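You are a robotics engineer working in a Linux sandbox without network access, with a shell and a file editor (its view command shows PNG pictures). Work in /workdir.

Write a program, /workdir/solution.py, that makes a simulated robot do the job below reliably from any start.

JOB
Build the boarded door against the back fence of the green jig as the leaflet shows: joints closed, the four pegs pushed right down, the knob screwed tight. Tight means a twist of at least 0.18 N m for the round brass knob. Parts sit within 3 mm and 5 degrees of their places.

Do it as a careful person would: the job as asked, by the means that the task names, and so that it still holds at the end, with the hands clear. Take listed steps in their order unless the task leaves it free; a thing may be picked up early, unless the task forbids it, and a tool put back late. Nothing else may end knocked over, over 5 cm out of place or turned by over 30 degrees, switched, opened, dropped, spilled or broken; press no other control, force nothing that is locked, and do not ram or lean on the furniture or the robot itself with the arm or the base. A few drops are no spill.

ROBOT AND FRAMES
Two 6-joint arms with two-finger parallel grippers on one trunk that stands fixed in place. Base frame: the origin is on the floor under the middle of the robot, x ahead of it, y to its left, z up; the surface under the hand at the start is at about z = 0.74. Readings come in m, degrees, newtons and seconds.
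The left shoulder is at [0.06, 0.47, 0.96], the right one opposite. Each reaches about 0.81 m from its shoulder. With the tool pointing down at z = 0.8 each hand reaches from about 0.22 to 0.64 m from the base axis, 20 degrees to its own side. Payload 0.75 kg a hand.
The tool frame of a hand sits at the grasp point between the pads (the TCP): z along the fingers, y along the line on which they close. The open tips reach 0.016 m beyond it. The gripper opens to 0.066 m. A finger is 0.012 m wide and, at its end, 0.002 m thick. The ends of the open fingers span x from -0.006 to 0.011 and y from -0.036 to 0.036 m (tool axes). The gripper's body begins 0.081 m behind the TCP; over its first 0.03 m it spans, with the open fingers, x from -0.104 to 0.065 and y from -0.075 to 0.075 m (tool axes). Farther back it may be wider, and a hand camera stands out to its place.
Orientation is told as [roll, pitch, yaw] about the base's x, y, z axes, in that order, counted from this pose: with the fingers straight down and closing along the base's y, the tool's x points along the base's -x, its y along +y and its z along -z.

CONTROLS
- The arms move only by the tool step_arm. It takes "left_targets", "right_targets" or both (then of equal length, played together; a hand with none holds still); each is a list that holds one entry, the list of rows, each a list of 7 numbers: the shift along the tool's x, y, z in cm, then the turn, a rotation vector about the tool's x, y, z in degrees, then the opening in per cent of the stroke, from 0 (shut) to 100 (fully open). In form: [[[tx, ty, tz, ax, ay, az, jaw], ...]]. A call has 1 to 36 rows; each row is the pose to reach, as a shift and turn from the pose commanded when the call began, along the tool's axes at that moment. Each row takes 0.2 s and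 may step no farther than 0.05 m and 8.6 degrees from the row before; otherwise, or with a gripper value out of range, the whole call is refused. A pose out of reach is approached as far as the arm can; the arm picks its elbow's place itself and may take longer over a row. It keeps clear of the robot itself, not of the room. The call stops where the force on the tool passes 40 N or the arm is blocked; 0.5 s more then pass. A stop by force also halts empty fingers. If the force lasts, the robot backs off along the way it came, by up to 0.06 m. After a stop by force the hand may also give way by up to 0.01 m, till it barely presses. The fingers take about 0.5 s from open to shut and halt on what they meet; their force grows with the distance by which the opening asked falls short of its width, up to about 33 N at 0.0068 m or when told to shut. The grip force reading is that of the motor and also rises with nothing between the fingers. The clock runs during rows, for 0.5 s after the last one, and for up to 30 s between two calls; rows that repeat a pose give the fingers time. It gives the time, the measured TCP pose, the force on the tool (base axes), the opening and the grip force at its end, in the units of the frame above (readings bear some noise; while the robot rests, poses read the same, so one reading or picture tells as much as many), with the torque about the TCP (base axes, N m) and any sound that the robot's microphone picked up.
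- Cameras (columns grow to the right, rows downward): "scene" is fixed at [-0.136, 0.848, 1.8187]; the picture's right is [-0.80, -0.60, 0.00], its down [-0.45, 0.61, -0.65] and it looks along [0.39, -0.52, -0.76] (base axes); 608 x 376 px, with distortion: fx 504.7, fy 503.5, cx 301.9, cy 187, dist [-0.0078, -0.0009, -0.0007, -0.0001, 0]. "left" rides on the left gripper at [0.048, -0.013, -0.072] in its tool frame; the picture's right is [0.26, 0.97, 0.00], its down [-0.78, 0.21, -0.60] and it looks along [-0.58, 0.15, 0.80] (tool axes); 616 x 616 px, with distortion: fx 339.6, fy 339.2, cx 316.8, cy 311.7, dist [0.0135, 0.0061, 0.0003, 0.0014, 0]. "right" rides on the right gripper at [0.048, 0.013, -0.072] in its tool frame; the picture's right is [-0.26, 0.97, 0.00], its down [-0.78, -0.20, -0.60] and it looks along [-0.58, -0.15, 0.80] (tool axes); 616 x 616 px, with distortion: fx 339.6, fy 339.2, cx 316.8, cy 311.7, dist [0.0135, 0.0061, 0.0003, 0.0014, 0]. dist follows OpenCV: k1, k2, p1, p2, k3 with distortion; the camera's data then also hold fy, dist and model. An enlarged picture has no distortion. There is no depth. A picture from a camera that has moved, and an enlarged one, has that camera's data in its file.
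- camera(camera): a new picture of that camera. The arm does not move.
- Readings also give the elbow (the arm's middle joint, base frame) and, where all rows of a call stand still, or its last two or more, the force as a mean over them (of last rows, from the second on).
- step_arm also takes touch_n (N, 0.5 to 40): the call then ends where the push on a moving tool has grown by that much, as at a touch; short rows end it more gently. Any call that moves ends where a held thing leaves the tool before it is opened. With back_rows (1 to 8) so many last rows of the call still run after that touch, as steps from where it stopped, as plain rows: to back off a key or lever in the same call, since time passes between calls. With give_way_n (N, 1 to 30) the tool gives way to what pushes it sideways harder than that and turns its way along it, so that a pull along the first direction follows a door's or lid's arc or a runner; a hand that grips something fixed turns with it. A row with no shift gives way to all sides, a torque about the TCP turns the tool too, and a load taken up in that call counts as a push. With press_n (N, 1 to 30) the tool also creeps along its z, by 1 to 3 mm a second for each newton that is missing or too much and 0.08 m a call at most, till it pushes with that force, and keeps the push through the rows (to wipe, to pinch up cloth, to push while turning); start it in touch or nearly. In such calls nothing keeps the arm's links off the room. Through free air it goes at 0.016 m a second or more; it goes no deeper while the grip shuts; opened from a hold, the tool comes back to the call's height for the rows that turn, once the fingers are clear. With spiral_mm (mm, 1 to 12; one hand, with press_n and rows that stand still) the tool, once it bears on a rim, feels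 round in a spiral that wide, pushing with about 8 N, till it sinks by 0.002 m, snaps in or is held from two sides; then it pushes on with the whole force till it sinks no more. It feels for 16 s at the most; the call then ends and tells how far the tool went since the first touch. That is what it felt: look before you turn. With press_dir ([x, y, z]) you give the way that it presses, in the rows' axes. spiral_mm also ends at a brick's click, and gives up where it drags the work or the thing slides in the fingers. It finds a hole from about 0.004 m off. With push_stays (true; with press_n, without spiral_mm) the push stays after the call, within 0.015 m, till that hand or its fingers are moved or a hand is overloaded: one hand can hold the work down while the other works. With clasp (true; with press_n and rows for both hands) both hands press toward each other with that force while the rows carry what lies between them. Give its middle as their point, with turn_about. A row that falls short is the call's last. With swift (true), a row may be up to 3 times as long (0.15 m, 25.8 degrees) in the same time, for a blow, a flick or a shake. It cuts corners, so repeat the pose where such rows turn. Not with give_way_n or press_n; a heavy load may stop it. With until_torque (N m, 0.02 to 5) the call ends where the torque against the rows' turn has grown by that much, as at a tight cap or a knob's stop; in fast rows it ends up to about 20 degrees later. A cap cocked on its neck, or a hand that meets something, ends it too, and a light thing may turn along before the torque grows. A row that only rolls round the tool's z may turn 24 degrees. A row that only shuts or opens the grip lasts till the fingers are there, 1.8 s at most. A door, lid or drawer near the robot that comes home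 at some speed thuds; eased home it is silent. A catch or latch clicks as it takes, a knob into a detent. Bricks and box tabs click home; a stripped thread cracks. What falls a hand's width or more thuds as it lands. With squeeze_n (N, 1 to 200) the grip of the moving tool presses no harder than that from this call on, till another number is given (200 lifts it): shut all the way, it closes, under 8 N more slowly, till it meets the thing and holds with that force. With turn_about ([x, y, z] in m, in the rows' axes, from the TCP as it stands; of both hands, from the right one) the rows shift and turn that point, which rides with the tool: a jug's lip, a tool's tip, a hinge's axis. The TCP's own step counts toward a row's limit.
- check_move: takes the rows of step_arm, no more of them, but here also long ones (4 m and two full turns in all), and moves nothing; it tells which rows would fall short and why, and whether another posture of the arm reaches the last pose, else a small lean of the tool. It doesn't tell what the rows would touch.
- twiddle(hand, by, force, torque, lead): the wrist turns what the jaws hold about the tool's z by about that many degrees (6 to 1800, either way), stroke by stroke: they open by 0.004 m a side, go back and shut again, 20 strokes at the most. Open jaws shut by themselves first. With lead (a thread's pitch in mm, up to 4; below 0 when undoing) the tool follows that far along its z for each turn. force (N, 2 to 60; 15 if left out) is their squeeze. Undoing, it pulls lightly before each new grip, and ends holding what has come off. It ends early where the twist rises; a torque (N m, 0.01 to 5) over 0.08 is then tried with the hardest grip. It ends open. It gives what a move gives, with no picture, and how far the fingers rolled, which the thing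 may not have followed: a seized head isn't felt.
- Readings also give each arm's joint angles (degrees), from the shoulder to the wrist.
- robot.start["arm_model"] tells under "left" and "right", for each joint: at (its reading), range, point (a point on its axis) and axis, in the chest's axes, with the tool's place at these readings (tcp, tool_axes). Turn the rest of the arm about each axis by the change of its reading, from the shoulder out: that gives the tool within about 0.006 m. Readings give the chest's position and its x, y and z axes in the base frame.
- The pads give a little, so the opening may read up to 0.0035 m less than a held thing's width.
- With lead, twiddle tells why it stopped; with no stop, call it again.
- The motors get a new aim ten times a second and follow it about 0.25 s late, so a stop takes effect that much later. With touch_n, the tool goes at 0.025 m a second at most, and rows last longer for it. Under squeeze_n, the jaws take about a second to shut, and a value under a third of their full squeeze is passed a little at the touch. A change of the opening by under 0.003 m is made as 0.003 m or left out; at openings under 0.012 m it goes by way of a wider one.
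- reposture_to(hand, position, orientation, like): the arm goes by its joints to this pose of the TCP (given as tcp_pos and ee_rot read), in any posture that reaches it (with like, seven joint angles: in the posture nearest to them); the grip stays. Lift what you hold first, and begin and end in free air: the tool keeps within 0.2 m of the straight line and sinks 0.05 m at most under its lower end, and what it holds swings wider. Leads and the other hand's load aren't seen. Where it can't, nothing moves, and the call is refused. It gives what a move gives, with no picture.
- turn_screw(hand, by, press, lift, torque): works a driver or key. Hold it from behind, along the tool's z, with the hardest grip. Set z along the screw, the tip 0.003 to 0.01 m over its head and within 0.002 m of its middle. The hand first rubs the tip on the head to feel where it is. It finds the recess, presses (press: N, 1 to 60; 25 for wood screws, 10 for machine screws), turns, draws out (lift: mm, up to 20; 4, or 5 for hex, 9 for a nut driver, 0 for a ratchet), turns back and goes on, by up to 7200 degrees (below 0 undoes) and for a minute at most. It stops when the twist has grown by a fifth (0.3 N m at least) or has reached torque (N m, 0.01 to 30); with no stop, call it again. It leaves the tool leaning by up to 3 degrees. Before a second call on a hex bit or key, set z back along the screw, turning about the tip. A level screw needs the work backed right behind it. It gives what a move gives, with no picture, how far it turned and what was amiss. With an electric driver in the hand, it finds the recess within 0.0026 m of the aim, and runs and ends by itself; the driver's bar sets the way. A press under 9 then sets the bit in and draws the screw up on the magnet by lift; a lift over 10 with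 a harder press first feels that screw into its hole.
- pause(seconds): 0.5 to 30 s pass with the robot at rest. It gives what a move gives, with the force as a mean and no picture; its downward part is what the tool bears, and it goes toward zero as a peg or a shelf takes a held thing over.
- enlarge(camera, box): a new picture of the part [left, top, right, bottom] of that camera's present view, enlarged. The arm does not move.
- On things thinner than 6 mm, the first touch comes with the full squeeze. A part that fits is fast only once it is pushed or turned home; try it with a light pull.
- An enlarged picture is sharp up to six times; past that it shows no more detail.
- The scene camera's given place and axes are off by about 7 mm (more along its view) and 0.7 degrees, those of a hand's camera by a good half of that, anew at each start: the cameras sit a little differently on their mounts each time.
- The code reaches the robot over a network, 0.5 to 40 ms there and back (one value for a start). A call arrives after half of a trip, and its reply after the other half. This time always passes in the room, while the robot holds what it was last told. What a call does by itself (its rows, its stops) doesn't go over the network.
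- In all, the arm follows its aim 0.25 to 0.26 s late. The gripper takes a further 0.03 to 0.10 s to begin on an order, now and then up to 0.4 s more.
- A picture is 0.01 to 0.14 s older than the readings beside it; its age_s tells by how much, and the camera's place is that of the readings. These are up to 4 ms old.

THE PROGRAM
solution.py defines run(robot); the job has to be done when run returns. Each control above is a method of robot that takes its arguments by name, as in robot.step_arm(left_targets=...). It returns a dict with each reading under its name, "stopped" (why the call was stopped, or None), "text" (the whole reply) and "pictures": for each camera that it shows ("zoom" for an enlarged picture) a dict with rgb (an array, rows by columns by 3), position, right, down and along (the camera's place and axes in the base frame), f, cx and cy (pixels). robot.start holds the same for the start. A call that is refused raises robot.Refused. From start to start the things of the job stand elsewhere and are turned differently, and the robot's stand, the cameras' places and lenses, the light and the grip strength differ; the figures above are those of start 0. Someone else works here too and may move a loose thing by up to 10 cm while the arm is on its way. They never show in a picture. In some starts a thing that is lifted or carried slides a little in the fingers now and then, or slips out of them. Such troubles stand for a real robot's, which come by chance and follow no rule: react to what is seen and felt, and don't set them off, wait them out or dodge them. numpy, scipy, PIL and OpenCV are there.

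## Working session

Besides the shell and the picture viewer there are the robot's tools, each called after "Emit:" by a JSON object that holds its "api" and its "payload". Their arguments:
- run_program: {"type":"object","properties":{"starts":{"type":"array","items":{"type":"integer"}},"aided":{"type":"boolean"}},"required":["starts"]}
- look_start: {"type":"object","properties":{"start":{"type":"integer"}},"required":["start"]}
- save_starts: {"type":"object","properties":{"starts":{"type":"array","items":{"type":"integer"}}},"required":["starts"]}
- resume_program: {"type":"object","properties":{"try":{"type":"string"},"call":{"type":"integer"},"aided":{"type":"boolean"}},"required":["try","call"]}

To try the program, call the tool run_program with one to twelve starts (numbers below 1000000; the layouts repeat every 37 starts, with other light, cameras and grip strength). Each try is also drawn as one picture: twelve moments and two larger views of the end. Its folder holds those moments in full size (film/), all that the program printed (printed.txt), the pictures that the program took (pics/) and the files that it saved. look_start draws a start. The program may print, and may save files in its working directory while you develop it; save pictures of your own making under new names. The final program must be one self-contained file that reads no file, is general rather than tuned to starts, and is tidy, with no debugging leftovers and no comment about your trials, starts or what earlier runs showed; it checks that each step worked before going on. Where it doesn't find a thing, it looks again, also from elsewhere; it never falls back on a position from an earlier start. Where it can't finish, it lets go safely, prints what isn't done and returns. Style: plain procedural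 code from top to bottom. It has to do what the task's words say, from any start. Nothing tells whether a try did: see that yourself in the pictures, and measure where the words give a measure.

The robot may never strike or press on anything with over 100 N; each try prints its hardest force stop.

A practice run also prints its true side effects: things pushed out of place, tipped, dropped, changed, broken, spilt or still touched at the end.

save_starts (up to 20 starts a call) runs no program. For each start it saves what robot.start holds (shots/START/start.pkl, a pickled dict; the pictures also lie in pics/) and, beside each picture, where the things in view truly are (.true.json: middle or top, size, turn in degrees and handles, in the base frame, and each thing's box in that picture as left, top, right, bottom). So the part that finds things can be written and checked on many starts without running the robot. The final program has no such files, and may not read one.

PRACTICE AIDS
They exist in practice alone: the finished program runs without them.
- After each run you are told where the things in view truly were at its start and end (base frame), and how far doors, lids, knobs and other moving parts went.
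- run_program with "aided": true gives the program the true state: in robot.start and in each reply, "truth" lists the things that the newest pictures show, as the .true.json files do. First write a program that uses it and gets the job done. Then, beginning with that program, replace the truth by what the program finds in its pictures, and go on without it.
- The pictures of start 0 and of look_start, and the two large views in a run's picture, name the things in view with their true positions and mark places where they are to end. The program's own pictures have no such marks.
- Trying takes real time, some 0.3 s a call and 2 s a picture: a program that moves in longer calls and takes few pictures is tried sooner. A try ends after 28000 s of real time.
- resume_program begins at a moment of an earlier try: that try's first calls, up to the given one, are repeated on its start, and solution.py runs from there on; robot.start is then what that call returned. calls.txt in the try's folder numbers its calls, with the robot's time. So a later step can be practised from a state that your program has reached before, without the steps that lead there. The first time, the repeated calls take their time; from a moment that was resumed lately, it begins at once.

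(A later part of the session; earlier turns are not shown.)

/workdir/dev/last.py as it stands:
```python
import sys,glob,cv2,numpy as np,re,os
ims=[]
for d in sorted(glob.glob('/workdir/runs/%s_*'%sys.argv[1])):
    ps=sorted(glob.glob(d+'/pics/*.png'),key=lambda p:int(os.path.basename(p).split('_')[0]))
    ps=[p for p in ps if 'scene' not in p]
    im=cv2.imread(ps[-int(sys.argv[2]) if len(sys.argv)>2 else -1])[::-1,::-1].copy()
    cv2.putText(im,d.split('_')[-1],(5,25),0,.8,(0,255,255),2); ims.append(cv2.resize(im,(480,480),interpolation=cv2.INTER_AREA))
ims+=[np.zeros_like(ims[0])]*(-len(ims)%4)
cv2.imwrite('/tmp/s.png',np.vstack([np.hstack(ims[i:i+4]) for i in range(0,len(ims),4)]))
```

Emit:
{"api": "run_program", "payload": {"starts": [181,218,129,59,62,64,65,66]}}

```text
start 181: the program ran to its end; ended at 1649 s after 908 calls; force stops 0; side effects: none; picture: runs/056_start181/film.png
truly, at the start (base frame, m): plain stile middle [0.647, -0.113, 0.75], turned -94.0 degrees; studded stile middle [0.518, -0.503, 0.758], turned 164.0 degrees; door rail middle [0.427, 0.201, 0.75], turned -96.0 degrees; door rail middle [0.409, -0.222, 0.75], turned 94.0 degrees; pale door board middle [0.436, 0.337, 0.748], turned -6.0 degrees; dark door board middle [0.46, 0.423, 0.748], turned 5.0 degrees; pale door board middle [0.504, -0.407, 0.748], turned -3.0 degrees; walnut peg middle [0.611, 0.367, 0.757], turned 32.0 degrees; walnut peg middle [0.623, 0.31, 0.764], turned -104.0 degrees; walnut peg middle [0.615, 0.277, 0.764], turned -104.0 degrees; walnut peg middle [0.606, 0.244, 0.764], turned -104.0 degrees; brass knob rose middle [0.648, -0.309, 0.768], turned -88.0 degrees; round brass knob middle [0.65, -0.368, 0.781], turned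 -88.0 degrees; knob block middle [0.649, -0.338, 0.755], turned -88.0 degrees; peg block middle [0.619, 0.294, 0.749], turned -104.0 degrees
truly, at the end (base frame, m): plain stile middle [0.575, -0.025, 0.762], turned -90.0 degrees; studded stile middle [0.415, -0.026, 0.769], turned -90.0 degrees; door rail middle [0.495, 0.084, 0.762], turned -90.0 degrees; door rail middle [0.495, -0.136, 0.762], turned 90.0 degrees; pale door board middle [0.534, -0.025, 0.76], turned 90.0 degrees; dark door board middle [0.495, -0.025, 0.76], turned 90.0 degrees; pale door board middle [0.455, -0.026, 0.76], turned -90.0 degrees; walnut peg middle [0.42, 0.084, 0.77], turned -124.0 degrees; walnut peg middle [0.42, -0.136, 0.77], turned -169.0 degrees; walnut peg middle [0.57, -0.135, 0.77], turned -147.0 degrees; brass knob rose middle [0.415, -0.027, 0.774], turned -76.0 degrees; round brass knob middle [0.415, -0.026, 0.792], turned -1.0 degrees; short lattice strip middle [0.465, -0.714, 0.758], turned 0.0 degrees; short lattice strip middle [0.465, -0.748, 0.758], turned 0.0 degrees; strip rack middle [0.465, -0.765, 0.747], turned -90.0 degrees; peg block middle [0.618, 0.297, 0.749], turned -105.0 degrees
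The plain stile takes another try: the plain stile is not there.
The last pale board takes another try: the right arm stopped: stopped in row 5 (right hand): the held thing left the tool; the commanded pose is now the measured one.
The door is built.

start 218: the program ran to its end; ended at 1822 s after 954 calls; force stops 0; side effects: none; picture: runs/056_start218/film.png
truly, at the start (base frame, m): plain stile middle [0.647, -0.113, 0.75], turned -94.0 degrees; studded stile middle [0.518, -0.503, 0.758], turned 164.0 degrees; door rail middle [0.427, 0.201, 0.75], turned -96.0 degrees; door rail middle [0.409, -0.222, 0.75], turned 94.0 degrees; pale door board middle [0.436, 0.337, 0.748], turned -6.0 degrees; dark door board middle [0.46, 0.423, 0.748], turned 5.0 degrees; pale door board middle [0.504, -0.407, 0.748], turned -3.0 degrees; walnut peg middle [0.611, 0.367, 0.757], turned 32.0 degrees; walnut peg middle [0.623, 0.31, 0.764], turned -104.0 degrees; walnut peg middle [0.615, 0.277, 0.764], turned -104.0 degrees; walnut peg middle [0.606, 0.244, 0.764], turned -104.0 degrees; brass knob rose middle [0.648, -0.309, 0.768], turned -88.0 degrees; round brass knob middle [0.65, -0.368, 0.781], turned -88.0 degrees
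truly, at the end (base frame, m): plain stile middle [0.575, -0.026, 0.762], turned -90.0 degrees; studded stile middle [0.415, -0.026, 0.769], turned -90.0 degrees; door rail middle [0.495, -0.136, 0.762], turned 90.0 degrees; pale door board middle [0.535, -0.025, 0.76], turned 90.0 degrees; dark door board middle [0.495, -0.025, 0.76], turned 90.0 degrees; pale door board middle [0.456, -0.025, 0.76], turned -90.0 degrees; walnut peg middle [0.42, -0.135, 0.77], turned -169.0 degrees; brass knob rose middle [0.416, -0.025, 0.774], turned -87.0 degrees; round brass knob middle [0.415, -0.026, 0.792], turned -126.0 degrees; short lattice strip middle [0.465, -0.714, 0.758], turned 0.0 degrees; short lattice strip middle [0.465, -0.748, 0.758], turned 0.0 degrees; strip rack middle [0.465, -0.765, 0.747], turned -90.0 degrees; peg block middle [0.618, 0.294, 0.749], turned -103.0 degrees; long lattice strip middle [0.465, -0.782, 0.758], turned 0.0 degrees; knob block middle [0.649, -0.339, 0.755], turned -89.0 degrees
The last pale board takes another try: the right arm stopped: stopped in row 5 (right hand): the held thing left the tool; the commanded pose is now the measured one.
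The peg 3 takes another try: the peg 3 is not there.
The door is built.

start 129: the program ran to its end; ended at 1549 s after 839 calls; force stops 0; side effects: none; picture: runs/056_start129/film.png
truly, at the start (base frame, m): plain stile middle [0.748, 0.34, 0.75], turned 109.0 degrees; studded stile middle [0.42, -0.22, 0.758], turned -1.0 degrees; door rail middle [0.359, 0.166, 0.75], turned 72.0 degrees; door rail middle [0.382, -0.297, 0.75], turned 81.0 degrees; pale door board middle [0.445, 0.314, 0.748], turned 168.0 degrees; dark door board middle [0.425, 0.443, 0.748], turned 6.0 degrees; pale door board middle [0.419, -0.458, 0.748], turned 118.0 degrees; walnut peg middle [0.563, 0.433, 0.758], turned -39.0 degrees; walnut peg middle [0.638, 0.352, 0.764], turned -95.0 degrees; walnut peg middle [0.607, 0.292, 0.756], turned 136.0 degrees; walnut peg middle [0.487, 0.227, 0.758], turned 26.0 degrees; brass knob rose middle [0.603, -0.277, 0.768], turned -68.0 degrees; round brass knob middle [0.626, -0.332, 0.781], turned -68.0 degrees; knob block middle [0.614, -0.305, 0.755], turned -68.0 degrees; peg block middle [0.637, 0.335, 0.749], turned -95.0 degrees
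truly, at the end (base frame, m): plain stile middle [0.575, -0.026, 0.762], turned -90.0 degrees; studded stile middle [0.415, -0.026, 0.769], turned -90.0 degrees; door rail middle [0.495, 0.084, 0.762], turned -90.0 degrees; door rail middle [0.495, -0.136, 0.762], turned 90.0 degrees; pale door board middle [0.534, -0.025, 0.76], turned -90.0 degrees; dark door board middle [0.495, -0.025, 0.76], turned 90.0 degrees; pale door board middle [0.455, -0.025, 0.76], turned 90.0 degrees; walnut peg middle [0.42, -0.136, 0.77], turned 79.0 degrees; walnut peg middle [0.57, -0.136, 0.77], turned -34.0 degrees; brass knob rose middle [0.415, -0.025, 0.774], turned -39.0 degrees; round brass knob middle [0.415, -0.026, 0.792], turned -53.0 degrees; short lattice strip middle [0.465, -0.714, 0.758], turned 0.0 degrees; short lattice strip middle [0.465, -0.748, 0.758], turned 0.0 degrees; strip rack middle [0.465, -0.765, 0.747], turned -90.0 degrees; knob block middle [0.614, -0.305, 0.755], turned -68.0 degrees; long lattice strip middle [0.465, -0.782, 0.758], turned 0.0 degrees
The door is built.

start 59: the program ran to its end; ended at 1486 s after 797 calls; force stops 0; side effects: none; picture: runs/056_start59/film.png
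truly, at the start (base frame, m): plain stile middle [0.516, 0.258, 0.75], turned -3.0 degrees; studded stile middle [0.445, -0.13, 0.758], turned 179.0 degrees; door rail middle [0.375, 0.358, 0.75], turned 104.0 degrees; door rail middle [0.369, -0.281, 0.75], turned -102.0 degrees; pale door board middle [0.458, 0.443, 0.748], turned -2.0 degrees; dark door board middle [0.425, 0.533, 0.748], turned 12.0 degrees; pale door board middle [0.475, -0.426, 0.748], turned -145.0 degrees; walnut peg middle [0.652, 0.396, 0.764], turned -74.0 degrees; walnut peg middle [0.661, 0.363, 0.764], turned -74.0 degrees; brass knob rose middle [0.575, -0.207, 0.768], turned -100.0 degrees; round brass knob middle [0.564, -0.266, 0.781], turned -100.0 degrees; knob block middle [0.569, -0.236, 0.755], turned -100.0 degrees; peg block middle [0.648, 0.412, 0.749], turned -74.0 degrees
truly, at the end (base frame, m): plain stile middle [0.575, 0.074, 0.762], turned -90.0 degrees; studded stile middle [0.415, 0.075, 0.769], turned -90.0 degrees; door rail middle [0.495, 0.184, 0.762], turned -90.0 degrees; door rail middle [0.495, -0.035, 0.762], turned 90.0 degrees; pale door board middle [0.535, 0.075, 0.76], turned 90.0 degrees; dark door board middle [0.495, 0.075, 0.76], turned 90.0 degrees; pale door board middle [0.456, 0.075, 0.76], turned -90.0 degrees; walnut peg middle [0.57, -0.036, 0.77], turned -57.0 degrees; walnut peg middle [0.42, -0.035, 0.77], turned -146.0 degrees; walnut peg middle [0.42, 0.185, 0.77], turned -11.0 degrees; walnut peg middle [0.57, 0.184, 0.77], turned -102.0 degrees; brass knob rose middle [0.416, 0.075, 0.774], turned -60.0 degrees; round brass knob middle [0.415, 0.075, 0.792], turned -78.0 degrees; short lattice strip middle [0.465, -0.614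, 0.758], turned 0.0 degrees; short lattice strip middle [0.465, -0.648, 0.758], turned 0.0 degrees; strip rack middle [0.465, -0.665, 0.747], turned -90.0 degrees
The door is built.

start 62: the program ran to its end; ended at 1562 s after 838 calls; force stops 0; side effects: none; picture: runs/056_start62/film.png
truly, at the start (base frame, m): plain stile middle [0.44, 0.256, 0.75], turned -176.0 degrees; studded stile middle [0.445, -0.138, 0.758], turned -174.0 degrees; door rail middle [0.433, 0.338, 0.75], turned -92.0 degrees; door rail middle [0.363, -0.241, 0.75], turned 106.0 degrees; pale door board middle [0.46, 0.417, 0.748], turned 2.0 degrees; dark door board middle [0.481, 0.54, 0.748], turned -10.0 degrees; pale door board middle [0.434, -0.352, 0.748], turned -160.0 degrees; walnut peg middle [0.598, 0.459, 0.764], turned -90.0 degrees; walnut peg middle [0.598, 0.425, 0.764], turned -90.0 degrees; walnut peg middle [0.743, 0.289, 0.758], turned 128.0 degrees; walnut peg middle [0.677, 0.312, 0.758], turned -180.0 degrees; brass knob rose middle [0.605, -0.23, 0.768], turned -74.0 degrees; round brass knob middle [0.621, -0.288, 0.781], turned -74.0 degrees; knob block middle [0.613, -0.259, 0.755], turned -74.0 degrees
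truly, at the end (base frame, m): plain stile middle [0.575, 0.075, 0.762], turned -90.0 degrees; studded stile middle [0.415, 0.075, 0.769], turned -90.0 degrees; door rail middle [0.495, 0.185, 0.762], turned -90.0 degrees; door rail middle [0.495, -0.035, 0.762], turned 90.0 degrees; pale door board middle [0.535, 0.075, 0.76], turned 90.0 degrees; dark door board middle [0.495, 0.075, 0.76], turned 90.0 degrees; pale door board middle [0.455, 0.076, 0.76], turned 90.0 degrees; walnut peg middle [0.42, -0.034, 0.77], turned -101.0 degrees; walnut peg middle [0.42, 0.186, 0.77], turned 146.0 degrees; walnut peg middle [0.57, -0.036, 0.77], turned 79.0 degrees; walnut peg middle [0.57, 0.185, 0.77], turned 168.0 degrees; brass knob rose middle [0.416, 0.075, 0.774], turned -7.0 degrees; round brass knob middle [0.415, 0.075, 0.792], turned -80.0 degrees; short lattice strip middle [0.465, -0.614, 0.758], turned 0.0 degrees; short lattice strip middle [0.465, -0.648, 0.758], turned 0.0 degrees; strip rack middle [0.465, -0.665, 0.747], turned -90.0 degrees
The door is built.

start 64: the program ran to its end; ended at 1435 s after 786 calls; force stops 0; side effects: none; picture: runs/056_start64/film.png
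truly, at the start (base frame, m): plain stile middle [0.46, 0.18, 0.75], turned -169.0 degrees; studded stile middle [0.475, -0.21, 0.758], turned -179.0 degrees; door rail middle [0.438, 0.269, 0.75], turned -89.0 degrees; door rail middle [0.468, -0.319, 0.75], turned 70.0 degrees; pale door board middle [0.416, 0.341, 0.748], turned 2.0 degrees; dark door board middle [0.396, 0.405, 0.748], turned -180.0 degrees; pale door board middle [0.499, -0.461, 0.748], turned 3.0 degrees; walnut peg middle [0.677, 0.262, 0.758], turned 106.0 degrees; walnut peg middle [0.614, 0.354, 0.764], turned -99.0 degrees; walnut peg middle [0.609, 0.32, 0.764], turned -99.0 degrees; walnut peg middle [0.64, 0.177, 0.758], turned 148.0 degrees; brass knob rose middle [0.644, -0.311, 0.768], turned -116.0 degrees; round brass knob middle [0.618, -0.365, 0.781], turned -116.0 degrees; knob block middle [0.631, -0.338, 0.755], turned -116.0 degrees
truly, at the end (base frame, m): plain stile middle [0.575, -0.025, 0.762], turned -90.0 degrees; studded stile middle [0.415, -0.024, 0.769], turned -90.0 degrees; door rail middle [0.495, 0.086, 0.762], turned -90.0 degrees; door rail middle [0.495, -0.134, 0.762], turned 90.0 degrees; pale door board middle [0.535, -0.025, 0.76], turned 90.0 degrees; dark door board middle [0.495, -0.025, 0.76], turned -90.0 degrees; pale door board middle [0.455, -0.024, 0.76], turned -90.0 degrees; walnut peg middle [0.42, -0.134, 0.77], turned -168.0 degrees; brass knob rose middle [0.416, -0.024, 0.774], turned -90.0 degrees; round brass knob middle [0.415, -0.024, 0.792], turned -90.0 degrees; short lattice strip middle [0.465, -0.714, 0.758], turned 0.0 degrees; short lattice strip middle [0.465, -0.748, 0.758], turned 0.0 degrees; peg block middle [0.612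, 0.338, 0.749], turned -99.0 degrees; knob block middle [0.63, -0.338, 0.755], turned -117.0 degrees; strip rack middle [0.465, -0.765, 0.747], turned -90.0 degrees; long lattice strip middle [0.465, -0.782, 0.758], turned 0.0 degrees
The door is built.

start 65: the program ran to its end; ended at 1673 s after 902 calls; force stops 0; side effects: none; picture: runs/056_start65/film.png
truly, at the start (base frame, m): plain stile middle [0.482, 0.207, 0.75], turned 4.0 degrees; studded stile middle [0.447, -0.176, 0.758], turned -178.0 degrees; door rail middle [0.415, 0.307, 0.75], turned -80.0 degrees; door rail middle [0.416, -0.303, 0.75], turned 87.0 degrees; pale door board middle [0.462, 0.385, 0.748], turned -4.0 degrees; dark door board middle [0.503, 0.454, 0.748], turned 0.0 degrees; pale door board middle [0.469, -0.429, 0.748], turned 150.0 degrees; walnut peg middle [0.582, 0.306, 0.758], turned 140.0 degrees; brass knob rose middle [0.645, -0.293, 0.768], turned -103.0 degrees; round brass knob middle [0.632, -0.351, 0.781], turned -103.0 degrees; knob block middle [0.638, -0.322, 0.755], turned -103.0 degrees
truly, at the end (base frame, m): plain stile middle [0.575, 0.024, 0.762], turned -90.0 degrees; studded stile middle [0.415, 0.024, 0.769], turned -90.0 degrees; door rail middle [0.495, 0.134, 0.762], turned -90.0 degrees; door rail middle [0.495, -0.085, 0.762], turned 90.0 degrees; pale door board middle [0.535, 0.024, 0.76], turned 90.0 degrees; dark door board middle [0.495, 0.025, 0.76], turned 90.0 degrees; pale door board middle [0.456, 0.025, 0.76], turned 90.0 degrees; walnut peg middle [0.57, -0.086, 0.77], turned -101.0 degrees; walnut peg middle [0.42, 0.135, 0.77], turned -56.0 degrees; walnut peg middle [0.42, -0.085, 0.77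], turned -169.0 degrees; walnut peg middle [0.57, 0.134, 0.77], turned 168.0 degrees; brass knob rose middle [0.416, 0.024, 0.774], turned -78.0 degrees; round brass knob middle [0.415, 0.024, 0.792], turned -68.0 degrees; short lattice strip middle [0.465, -0.664, 0.758], turned 0.0 degrees; short lattice strip middle [0.465, -0.698, 0.758], turned 0.0 degrees; strip rack middle [0.465, -0.715, 0.747], turned -90.0 degrees
The plain stile takes another try: something is in the way of the left hand.
The last pale board takes another try: the right arm stopped: stopped in row 5 (right hand): the held thing left the tool; the commanded pose is now the measured one.
The door is built.

start 66: the program ran to its end; ended at 1438 s after 791 calls; force stops 0; side effects: none; picture: runs/056_start66/film.png
truly, at the start (base frame, m): plain stile middle [0.514, 0.277, 0.75], turned 0.0 degrees; studded stile middle [0.479, -0.133, 0.758], turned 175.0 degrees; door rail middle [0.446, 0.369, 0.75], turned -91.0 degrees; door rail middle [0.363, -0.232, 0.75], turned 68.0 degrees; pale door board middle [0.429, 0.434, 0.748], turned 2.0 degrees; dark door board middle [0.432, 0.51, 0.748], turned 6.0 degrees; pale door board middle [0.402, -0.375, 0.748], turned 33.0 degrees; brass knob rose middle [0.602, -0.225, 0.768], turned -84.0 degrees; round brass knob middle [0.608, -0.284, 0.781], turned -84.0 degrees
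truly, at the end (base frame, m): plain stile middle [0.575, 0.074, 0.762], turned -90.0 degrees; studded stile middle [0.415, 0.074, 0.769], turned -90.0 degrees; door rail middle [0.495, 0.185, 0.762], turned -90.0 degrees; door rail middle [0.495, -0.035, 0.762], turned 90.0 degrees; pale door board middle [0.534, 0.075, 0.76], turned 90.0 degrees; dark door board middle [0.495, 0.075, 0.76], turned 90.0 degrees; pale door board middle [0.455, 0.075, 0.76], turned -90.0 degrees; walnut peg middle [0.57, -0.036, 0.77], turned -146.0 degrees; walnut peg middle [0.57, 0.185, 0.77], turned -102.0 degrees; walnut peg middle [0.42, -0.035, 0.77], turned -101.0 degrees; walnut peg middle [0.42, 0.185, 0.77], turned 79.0 degrees; brass knob rose middle [0.415, 0.075, 0.774], turned -61.0 degrees; round brass knob middle [0.415, 0.074, 0.792], turned -67.0 degrees; short lattice strip middle [0.465, -0.614, 0.758], turned 0.0 degrees; short lattice strip middle [0.465, -0.648, 0.758], turned 0.0 degrees; strip rack middle [0.465, -0.665, 0.747], turned -90.0 degrees
The door is built.
```

```bash
cd /workdir; python3 dev/last.py 056 1; cp /tmp/s.png /tmp/s1.png; cat src/80_round.py
```

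```text
# ------------------------------------------------- the pegs, the rose, the knob
# For each kind: the height at which the pads take it, how far the tips go past
# that point, how wide the jaws open for it, and its tilt and its foot's height
# when it has fallen over.

ROUND = {
    'peg': dict(height=28, overlap=4, opening=26, fallen=(90, 5)),
    'rose': dict(height=2.5, overlap=3, opening=50, fallen=(0, 0)),
    'knob': dict(height=21, overlap=9, opening=46, fallen=(70, 7.5)),
}
HOLES = [('plain stile', 110), ('plain stile', -110), ('studded stile', -110), ('studded stile', 110)]
SPINS = [frame(axes=rz(angle * DEG)) for angle in range(0, 360, 15)]


def kind_of(name):
    return ROUND[name.split()[0]]


def round_grips(name):
    """Grips on a round thing, with their costs and leans; the knob sits on the tool's axis."""
    kind, grips = kind_of(name), []
    steep = [45, 55, 65, 75, 90, 105, 120] if fallen(pose_of(name)) else []
    for lean in (0, 4, 7, *np.outer([10, 20, 30, 40, 50] + steep, [1, -1]).ravel()):
        axes = ry(-lean * DEG) @ DOWN
        pad = TIP * [name != 'knob' or abs(lean) > 7, 0, 1] - kind['overlap'] * MM * UP
        grips.append(((-35 < lean < -5) + 2.2 * (lean == 7), lean,
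                      frame(kind['height'] * MM * UP - axes @ pad, axes)))
    return grips


def best_spin(hand, name, place, grip, world):
    """The cost and the pose of the best way round to hold a round thing at a place."""
    poses = [pointing(place[:3, 3], place[:3, 2]) @ spin @ grip for spin in SPINS]
    options = [(np.inf, None)]
    for pose in sorted((pose for pose in poses if pose[2, 2] < -0.4), key=lambda pose: strain(hand, pose))[:12]:
        stretched = np.exp((JOINT_LOW[2] - readings_for(hand, pose)[2]) / (9 * DEG))
        cost = (np.arccos(min(1, -pose[2, 2])) / (38 * DEG)) ** 2 + (6 if name == 'knob' else 0.5) * stretched
        options.append((cost + trouble_at(hand, pose, kind_of(name)['opening'] * MM, world), pose))
    return min(options, key=lambda option: option[0])


def stops_for(name):
    """Places to take a thing afresh: standing on the plate, and if it has fallen, lying on the boards."""
    tilt, foot = kind_of(name)['fallen']
    beds = [in_jig(-140, y, 16 + foot, yaw) @ frame([-15 * MM, 0, 0], ry(tilt * DEG))
            for y in (-50, 50) for yaw in range(0, 360, 30) if fallen(pose_of(name))]
    return [in_jig(-234, y) for y in (-70, 0, 70)], beds


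def plan_round(name, place, most_lean):
    """The hand and tool pose to take a thing with, and a stop if it cannot go straight to its place."""
    world, pose = obstacles([name]), pose_of(name)
    choices = [(hand, *grip) for hand in HANDS for grip in round_grips(name)]
    extra = np.array([cost for _, cost, _, _ in choices])

    def costs_at(where):
        return np.array([best_spin(hand, name, where, grip, world)[0] for hand, _, _, grip in choices])

    take = costs_at(pose) + extra
    ways = [(costs_at(place) + [0 if abs(lean) <= most_lean else np.inf for _, _, lean, _ in choices], None)]
    for stops in stops_for(name):
        onward = np.min([costs for costs, _ in ways], 0)
        for stop in stops if (take + onward).min() > 3 else []:
            there = costs_at(stop)
            ways.append((there + (there + extra + onward).min() + 1, stop))
    options = [((take + costs).min(), (take + costs).argmin(), stop) for costs, stop in ways]
    note('plan', name, [('%.1f' % o[0], *map(str, choices[o[1]][0:3:2])) for o in options[:4] + sorted(options[4:], key=lambda o: o[0])[:1]])
    choice, stop = cheapest(options, 'move the ' + name)
    hand, _, _, grip = choices[choice]
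    return hand, best_spin(hand, name, pose, grip, world)[1], stop


def take_round(hand, name, tool):
    grip = inverse(pose_of(name)) @ tool
    back = np.r_[0, 0, -1.0]

    def above(distance):
        pose = pose_of(name) @ grip
        return shifted(pose, distance * MM * unit(pose[:3, :3] @ back + UP))

    travel(hand, above(35))
    set_jaws(hand, (kind_of(name)['opening'] + 14) * MM)
    view = look(hand)
    track_others(view, name)
    if not track_small(view, name, [(None, lying(1.5, 0)), (None, spread(3, 4))]):
        raise Trouble('the %s is not there' % name)
    set_jaws(hand, kind_of(name)['opening'] * MM)
    go(hand, above(16), 1.8 * MM)
    go(hand, above(0), 1.3 * MM, 8 * MM)
    close_on(hand, name)
    glide(hand, raised(tool_pose(hand), 22 * MM), 6 * MM)


def carrying(hand, name, point, axis=UP):
    """The tool's pose that brings a held thing's foot to that point, and its axis that way."""
    pose = pose_of(name)
    return holding_at(hand, name, frame(point, turn_between(pose[:3, 2], axis) @ pose[:3, :3]))


def bring_over(hand, name, target, below, axis=UP):
    """Hold a round thing just over the point that target() gives on the things below."""
    grip = inverse(pose_of(name)) @ tool_pose(hand)
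    tool, = cheapest([best_spin(hand, name, pointing(target(), axis), grip, obstacles())], 'carry the ' + name)
    beyond = unit(-tool[:3, 0] * [1, 1, 0]) * (SHAPES[name]['size'][0] - 10 * MM)
    travel(hand, in_reach(hand, shifted(tool, beyond + 14 * MM * UP)))
    loosen_door(lying(1.5, 0.4))
    for height in (7, 3):
        view = look(hand)
        track(view, ['jig', *below], 0.5)
        see_in_hand(view, name)
        note('over', name, (pose_of(name)[:3, 3] - target()) / MM, np.arccos(pose_of(name)[2, 2]) / DEG)
        go(hand, carrying(hand, name, target() + height * MM * UP, axis), 1.5 * MM, 6 * MM)


def set_down(hand, name, place):
    """Stand or lay a round thing down, to take it afresh."""
    foot, axis = place[:3, 3], place[:3, 2]
    bring_over(hand, name, lambda: foot, list(BARS) if fallen(place) else [], axis)
    glide(hand, carrying(hand, name, foot - 0.7 * MM * UP, axis), 1.5 * MM)
    foot = np.r_[pose_of(name)[:2, 3], foot[2]]
    set_jaws(hand, kind_of(name)['opening'] * MM)
    anchor(name, pointing(foot, axis), spread(1.5, 4) if fallen(place) else lying(1.5, 0))
    go(hand, raised(tool_pose(hand), 25 * MM), pace=10 * MM)


def fetch(name, place, most_lean=60):
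    """Get a round thing into a hand that can bring it to its place."""
    for _ in range(4):
        hand, tool, stop = plan_round(name, place, most_lean)
        take_round(hand, name, tool)
        if stop is None:
            return hand
        set_down(hand, name, stop)
    raise Trouble('no good grip on the ' + name)


def lower_in(hand, name, mouth, below, enough):
    """Dip a held thing at the mouth of its seat until it goes in that many millimetres."""
    for offsets in ([0, 0, 1.2, -1.2], [0, 1.2j, -1.2j, 0], [2, -2, 2j, -2j], [0, 0, 0, 0]):
        bring_over(hand, name, mouth, below)
        for offset in offsets:
            aside = offset * np.exp(1j * heading(tool_pose(hand)))
            point = mouth() + np.array([aside.real, aside.imag, 0]) * MM
            if offset or np.linalg.norm(pose_of(name)[:3, 3] - point - 3 * MM * UP) > MM:
                go(hand, carrying(hand, name, point + 3 * MM * UP), 0.9 * MM, 4 * MM)
            note('  dip from', (pose_of(name)[:3, 3] - mouth()) / MM)
            glide(hand, carrying(hand, name, point - (enough + 3) * MM * UP), 2 * MM)
            note('  dip to', (pose_of(name)[:3, 3] - mouth()) / MM, arms[hand]['force'])
            if pose_of(name)[2, 3] < mouth()[2] - enough * MM:
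                return
            glide(hand, carrying(hand, name, point + 5 * MM * UP), 4 * MM)
    raise Trouble('the %s does not go in' % name)


def stile_of(name):
    return HOLES[PEGS.index(name)][0] if name in PEGS else 'studded stile'


def seat_of(name, rise=0.0):
    """The point so many millimetres over that at which the foot of a round thing belongs."""
    x, y, z = (HOLES[PEGS.index(name)][1], 5, 0) if name in PEGS else (0, 0, 20 if name == 'rose' else 25)
    return apply(pose_of(stile_of(name)), np.array([x, y, z + rise]) * MM)


def near_seat(name):
    x, y, z = (pose_of(name)[:3, 3] - seat_of(name)) / MM
    return np.hypot(x, y) < 9 and z < (17 if name in PEGS else 13) and pose_of(name)[2, 2] > 0.95


def loosen_door(doubt):
    """Allow for the door's having slid on the plate, all in one piece."""
    parts = [name for name in things if name.split()[0] in ROUND and 'block' not in name
             and not things[name]['held_by'] and near_seat(name)]
    loosen('studded stile', doubt)
    for name in built_before('studded stile') + parts:
        fasten(name, pose_of(name), lying(0.5, 0.2), 'studded stile')


def see_on_seat(name, hand=None):
    """How many millimetres a thing that was let go stands over its seat; infinite if it is not there."""
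    stile = stile_of(name)
    for count in range(3):
        around = seat_of(name, 20) + 25 * MM * np.r_[np.eye(3), -np.eye(3)]
        view = look(hand) if hand and not count else look_at(around, 0.15, 50 * DEG)
        del things[name]
        loosen_door(lying(1 + 2 * count, 0.3))
        track(view, ['jig', *BARS], 0.55)
        for rise, doubt in ((0, 2), (11, 4), (5, 6)):
            fasten(name, frame(seat_of(name, rise)), spread(np.array([0.4, 0.4, doubt]), 0.2 + rise / 8), stile)
            if track(view, [name], 0.7) and pose_of(name)[2, 3] > seat_of(name, -3)[2]:
                note('rise', name, (pose_of(name)[:3, 3] - seat_of(name)) / MM)
                return (pose_of(name)[2, 3] - seat_of(name)[2]) / MM
    anchor(name, frame(seat_of(name, 45)), lying(9, 0))
    return np.inf


def close_joints(side):
    """Press the door toward the back fence, in line with the rail on that side."""
    push('studded stile', (min(-200, jig_place('studded stile')[0] - 20), 80 * side), -200, 20, 12)


def tap(name):
    """Push a peg down with shut fingertips; gives the hand that did it."""
    world, options = obstacles([name]), []
    for hand in HANDS:
        for lean in range(0, 51, 10):
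            axes = ry(-lean * DEG) @ DOWN
            grip = frame(36 * MM * UP - axes @ (TIP + [3.5 * MM * (lean > 0), 0, 0]), axes)
            cost, pose = best_spin(hand, name, frame(pose_of(name)[:3, 3]), grip, world)
            options.append((cost + (lean / 38) ** 2, hand, pose))
    hand, pose = cheapest(options, 'push down ' + name)
    travel(hand, raised(pose, 12 * MM))
    set_jaws(hand, 0)
    go(hand, raised(pose, 4 * MM), 1.2 * MM, 4 * MM)
    glide(hand, raised(pose, PLATE - pose_of(name)[2, 3]), 2 * MM, -15 * UP)
    note('tap', (tool_pose(hand)[:3, 3] - pose[:3, 3]) / MM, arms[hand]['force'])
    go(hand, raised(pose, 12 * MM), pace=6 * MM)
    set_jaws(hand, 30 * MM)
    return hand


def fit_peg(name):
    hand = None
    if not near_seat(name):
        hand = fetch(name, frame(seat_of(name)))
        lower_in(hand, name, lambda: seat_of(name, 20), [stile_of(name)], 3.5)
        foot = np.r_[pose_of(name)[:2, 3], PLATE] + 0.7 * MM * AHEAD
        glide(hand, carrying(hand, name, foot), 3 * MM, 1.5 * AHEAD - UP)
        note('  down', (pose_of(name)[:3, 3] - seat_of(name)) / MM, arms[hand]['force'])
        let_go(hand, name, 30 * MM, lying(1, 0))
        go(hand, raised(tool_pose(hand), 22 * MM), pace=10 * MM)
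    for attempt in range(4):
        rise = see_on_seat(name, hand)
        if rise < 0.8:
            return
        if rise == np.inf:
            break
        if rise > 5 or attempt:
            close_joints(np.sign(jig_place(name)[1]))
        hand = tap(name)
    raise Trouble('the %s does not go right down' % name)


def fit_rose(name):
    hand = None
    if not near_seat(name) or see_on_seat(name) > 3:
        hand = fetch(name, frame(seat_of(name, 5)))
        lower_in(hand, name, lambda: seat_of(name, 15), ['studded stile'], 3)
        foot = np.r_[pose_of(name)[:2, 3], seat_of(name, 4)[2]] + 0.5 * MM * AHEAD
        glide(hand, carrying(hand, name, foot), 2 * MM)
        note('  down', (pose_of(name)[:3, 3] - seat_of(name)) / MM, arms[hand]['force'])
        let_go(hand, name, 50 * MM, lying(1, 0))
        go(hand, raised(tool_pose(hand), 25 * MM), pace=10 * MM)
    if see_on_seat(name, hand) > 3:
        raise Trouble('the rose is not down on the stile')


def on_knob(hand):
    """The tool's pose on the knob's axis, as upright as the arm can reach, rolled as it is."""
    pose = in_reach(hand, frame(pose_of('knob')[:3, 3] + 28 * MM * UP, DOWN))
    return pose @ frame(axes=rz(arms[hand]['q'][5] - readings_for(hand, pose)[5]))


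def twist_felt(hand, angle):
    """Roll the wrist to an angle in degrees; gives the torque against it."""
    roll_to(hand, angle * DEG)
    return -arms[hand]['moment'] @ tool_pose(hand)[:3, 2]


def take_knob_afresh(hand, idle):
    """Open, roll back, look, and grip the knob again; notes the wrist's own friction in idle."""
    if held_by(hand):
        let_go(hand, 'knob', 44 * MM, lying(1, 0))
    roll_to(hand, -168 * DEG)
    idle.extend(twist_felt(hand, angle) for angle in (-162, -156))
    view = look(hand)
    loosen_door(lying(2, 0.3))
    fasten('knob', frame([*seat_of('knob')[:2], pose_of('knob')[2, 3]]),
           spread(np.array([0.3, 0.3, 1.5]), 0.2), 'studded stile')
    if 'knob' not in track(view, ['jig', 'studded stile', 'knob'], 0.55):
        raise Trouble('the knob is not on the stud')
    if off_by(hand, on_knob(hand)) > 1.5 * MM:
        go(hand, on_knob(hand), 1.3 * MM, 4 * MM)
    close_on(hand, 'knob')


def tight(twists):
    """Whether the last readings are well over the 0.18 N m that is asked for."""
    return len(twists) >= 3 and np.mean(twists[-3:]) > 0.25


def screw_knob(hand):
    """Turn the knob, stroke by stroke, until it is down and tight; the pads slip before the thread strips."""
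    idle, arms[hand]['squeeze'] = [], 26
    for _ in range(14):
        take_knob_afresh(hand, idle)
        rise, felt = (pose_of('knob')[2, 3] - seat_of('knob')[2]) / MM, []
        angle = arms[hand]['aim'][5] / DEG
        while angle < 160 and len(felt) < 7 and not tight(felt):
            angle = min(160, angle + (5 if felt else 16 if rise < 1.6 else 80))
            twist_now = twist_felt(hand, angle) - np.mean(idle)
            felt = felt + [twist_now] if twist_now > 0.11 else []
        note('knob', rise, angle, np.mean(idle) * 100, np.array(felt) * 100, jig_place('studded stile'))
        if tight(felt) and rise < 2:
            break
        if len(felt) == 7:
            arms[hand]['squeeze'] += 5
    else:
        raise Trouble('the knob does not come tight')
    arms[hand]['squeeze'] = 200
    let_go(hand, 'knob', 50 * MM, lying(1, 0))
    go(hand, raised(tool_pose(hand), 30 * MM), pace=10 * MM)


def fit_knob(name):
    if near_seat(name):
        hand = min(HANDS, key=lambda hand: np.linalg.norm(seat_of(name) - SHOULDER[hand]))
        travel(hand, raised(on_knob(hand), 30 * MM))
        set_jaws(hand, 44 * MM)
        go(hand, on_knob(hand), 2 * MM, 6 * MM)
    else:
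        hand = fetch(name, frame(seat_of(name, 7)), 7)
        lower_in(hand, name, lambda: seat_of(name, 10), ['studded stile', 'rose'], 2.5)
        see_in_hand(look(hand), name)
        if not near_seat(name):
            raise Trouble('the knob is beside the stud')
        roll_to(hand, min(160 * DEG, arms[hand]['aim'][5] + 110 * DEG))
    screw_knob(hand)
    if see_on_seat(name, hand) > 1.5:
        raise Trouble('the knob is not down on the rose')
```

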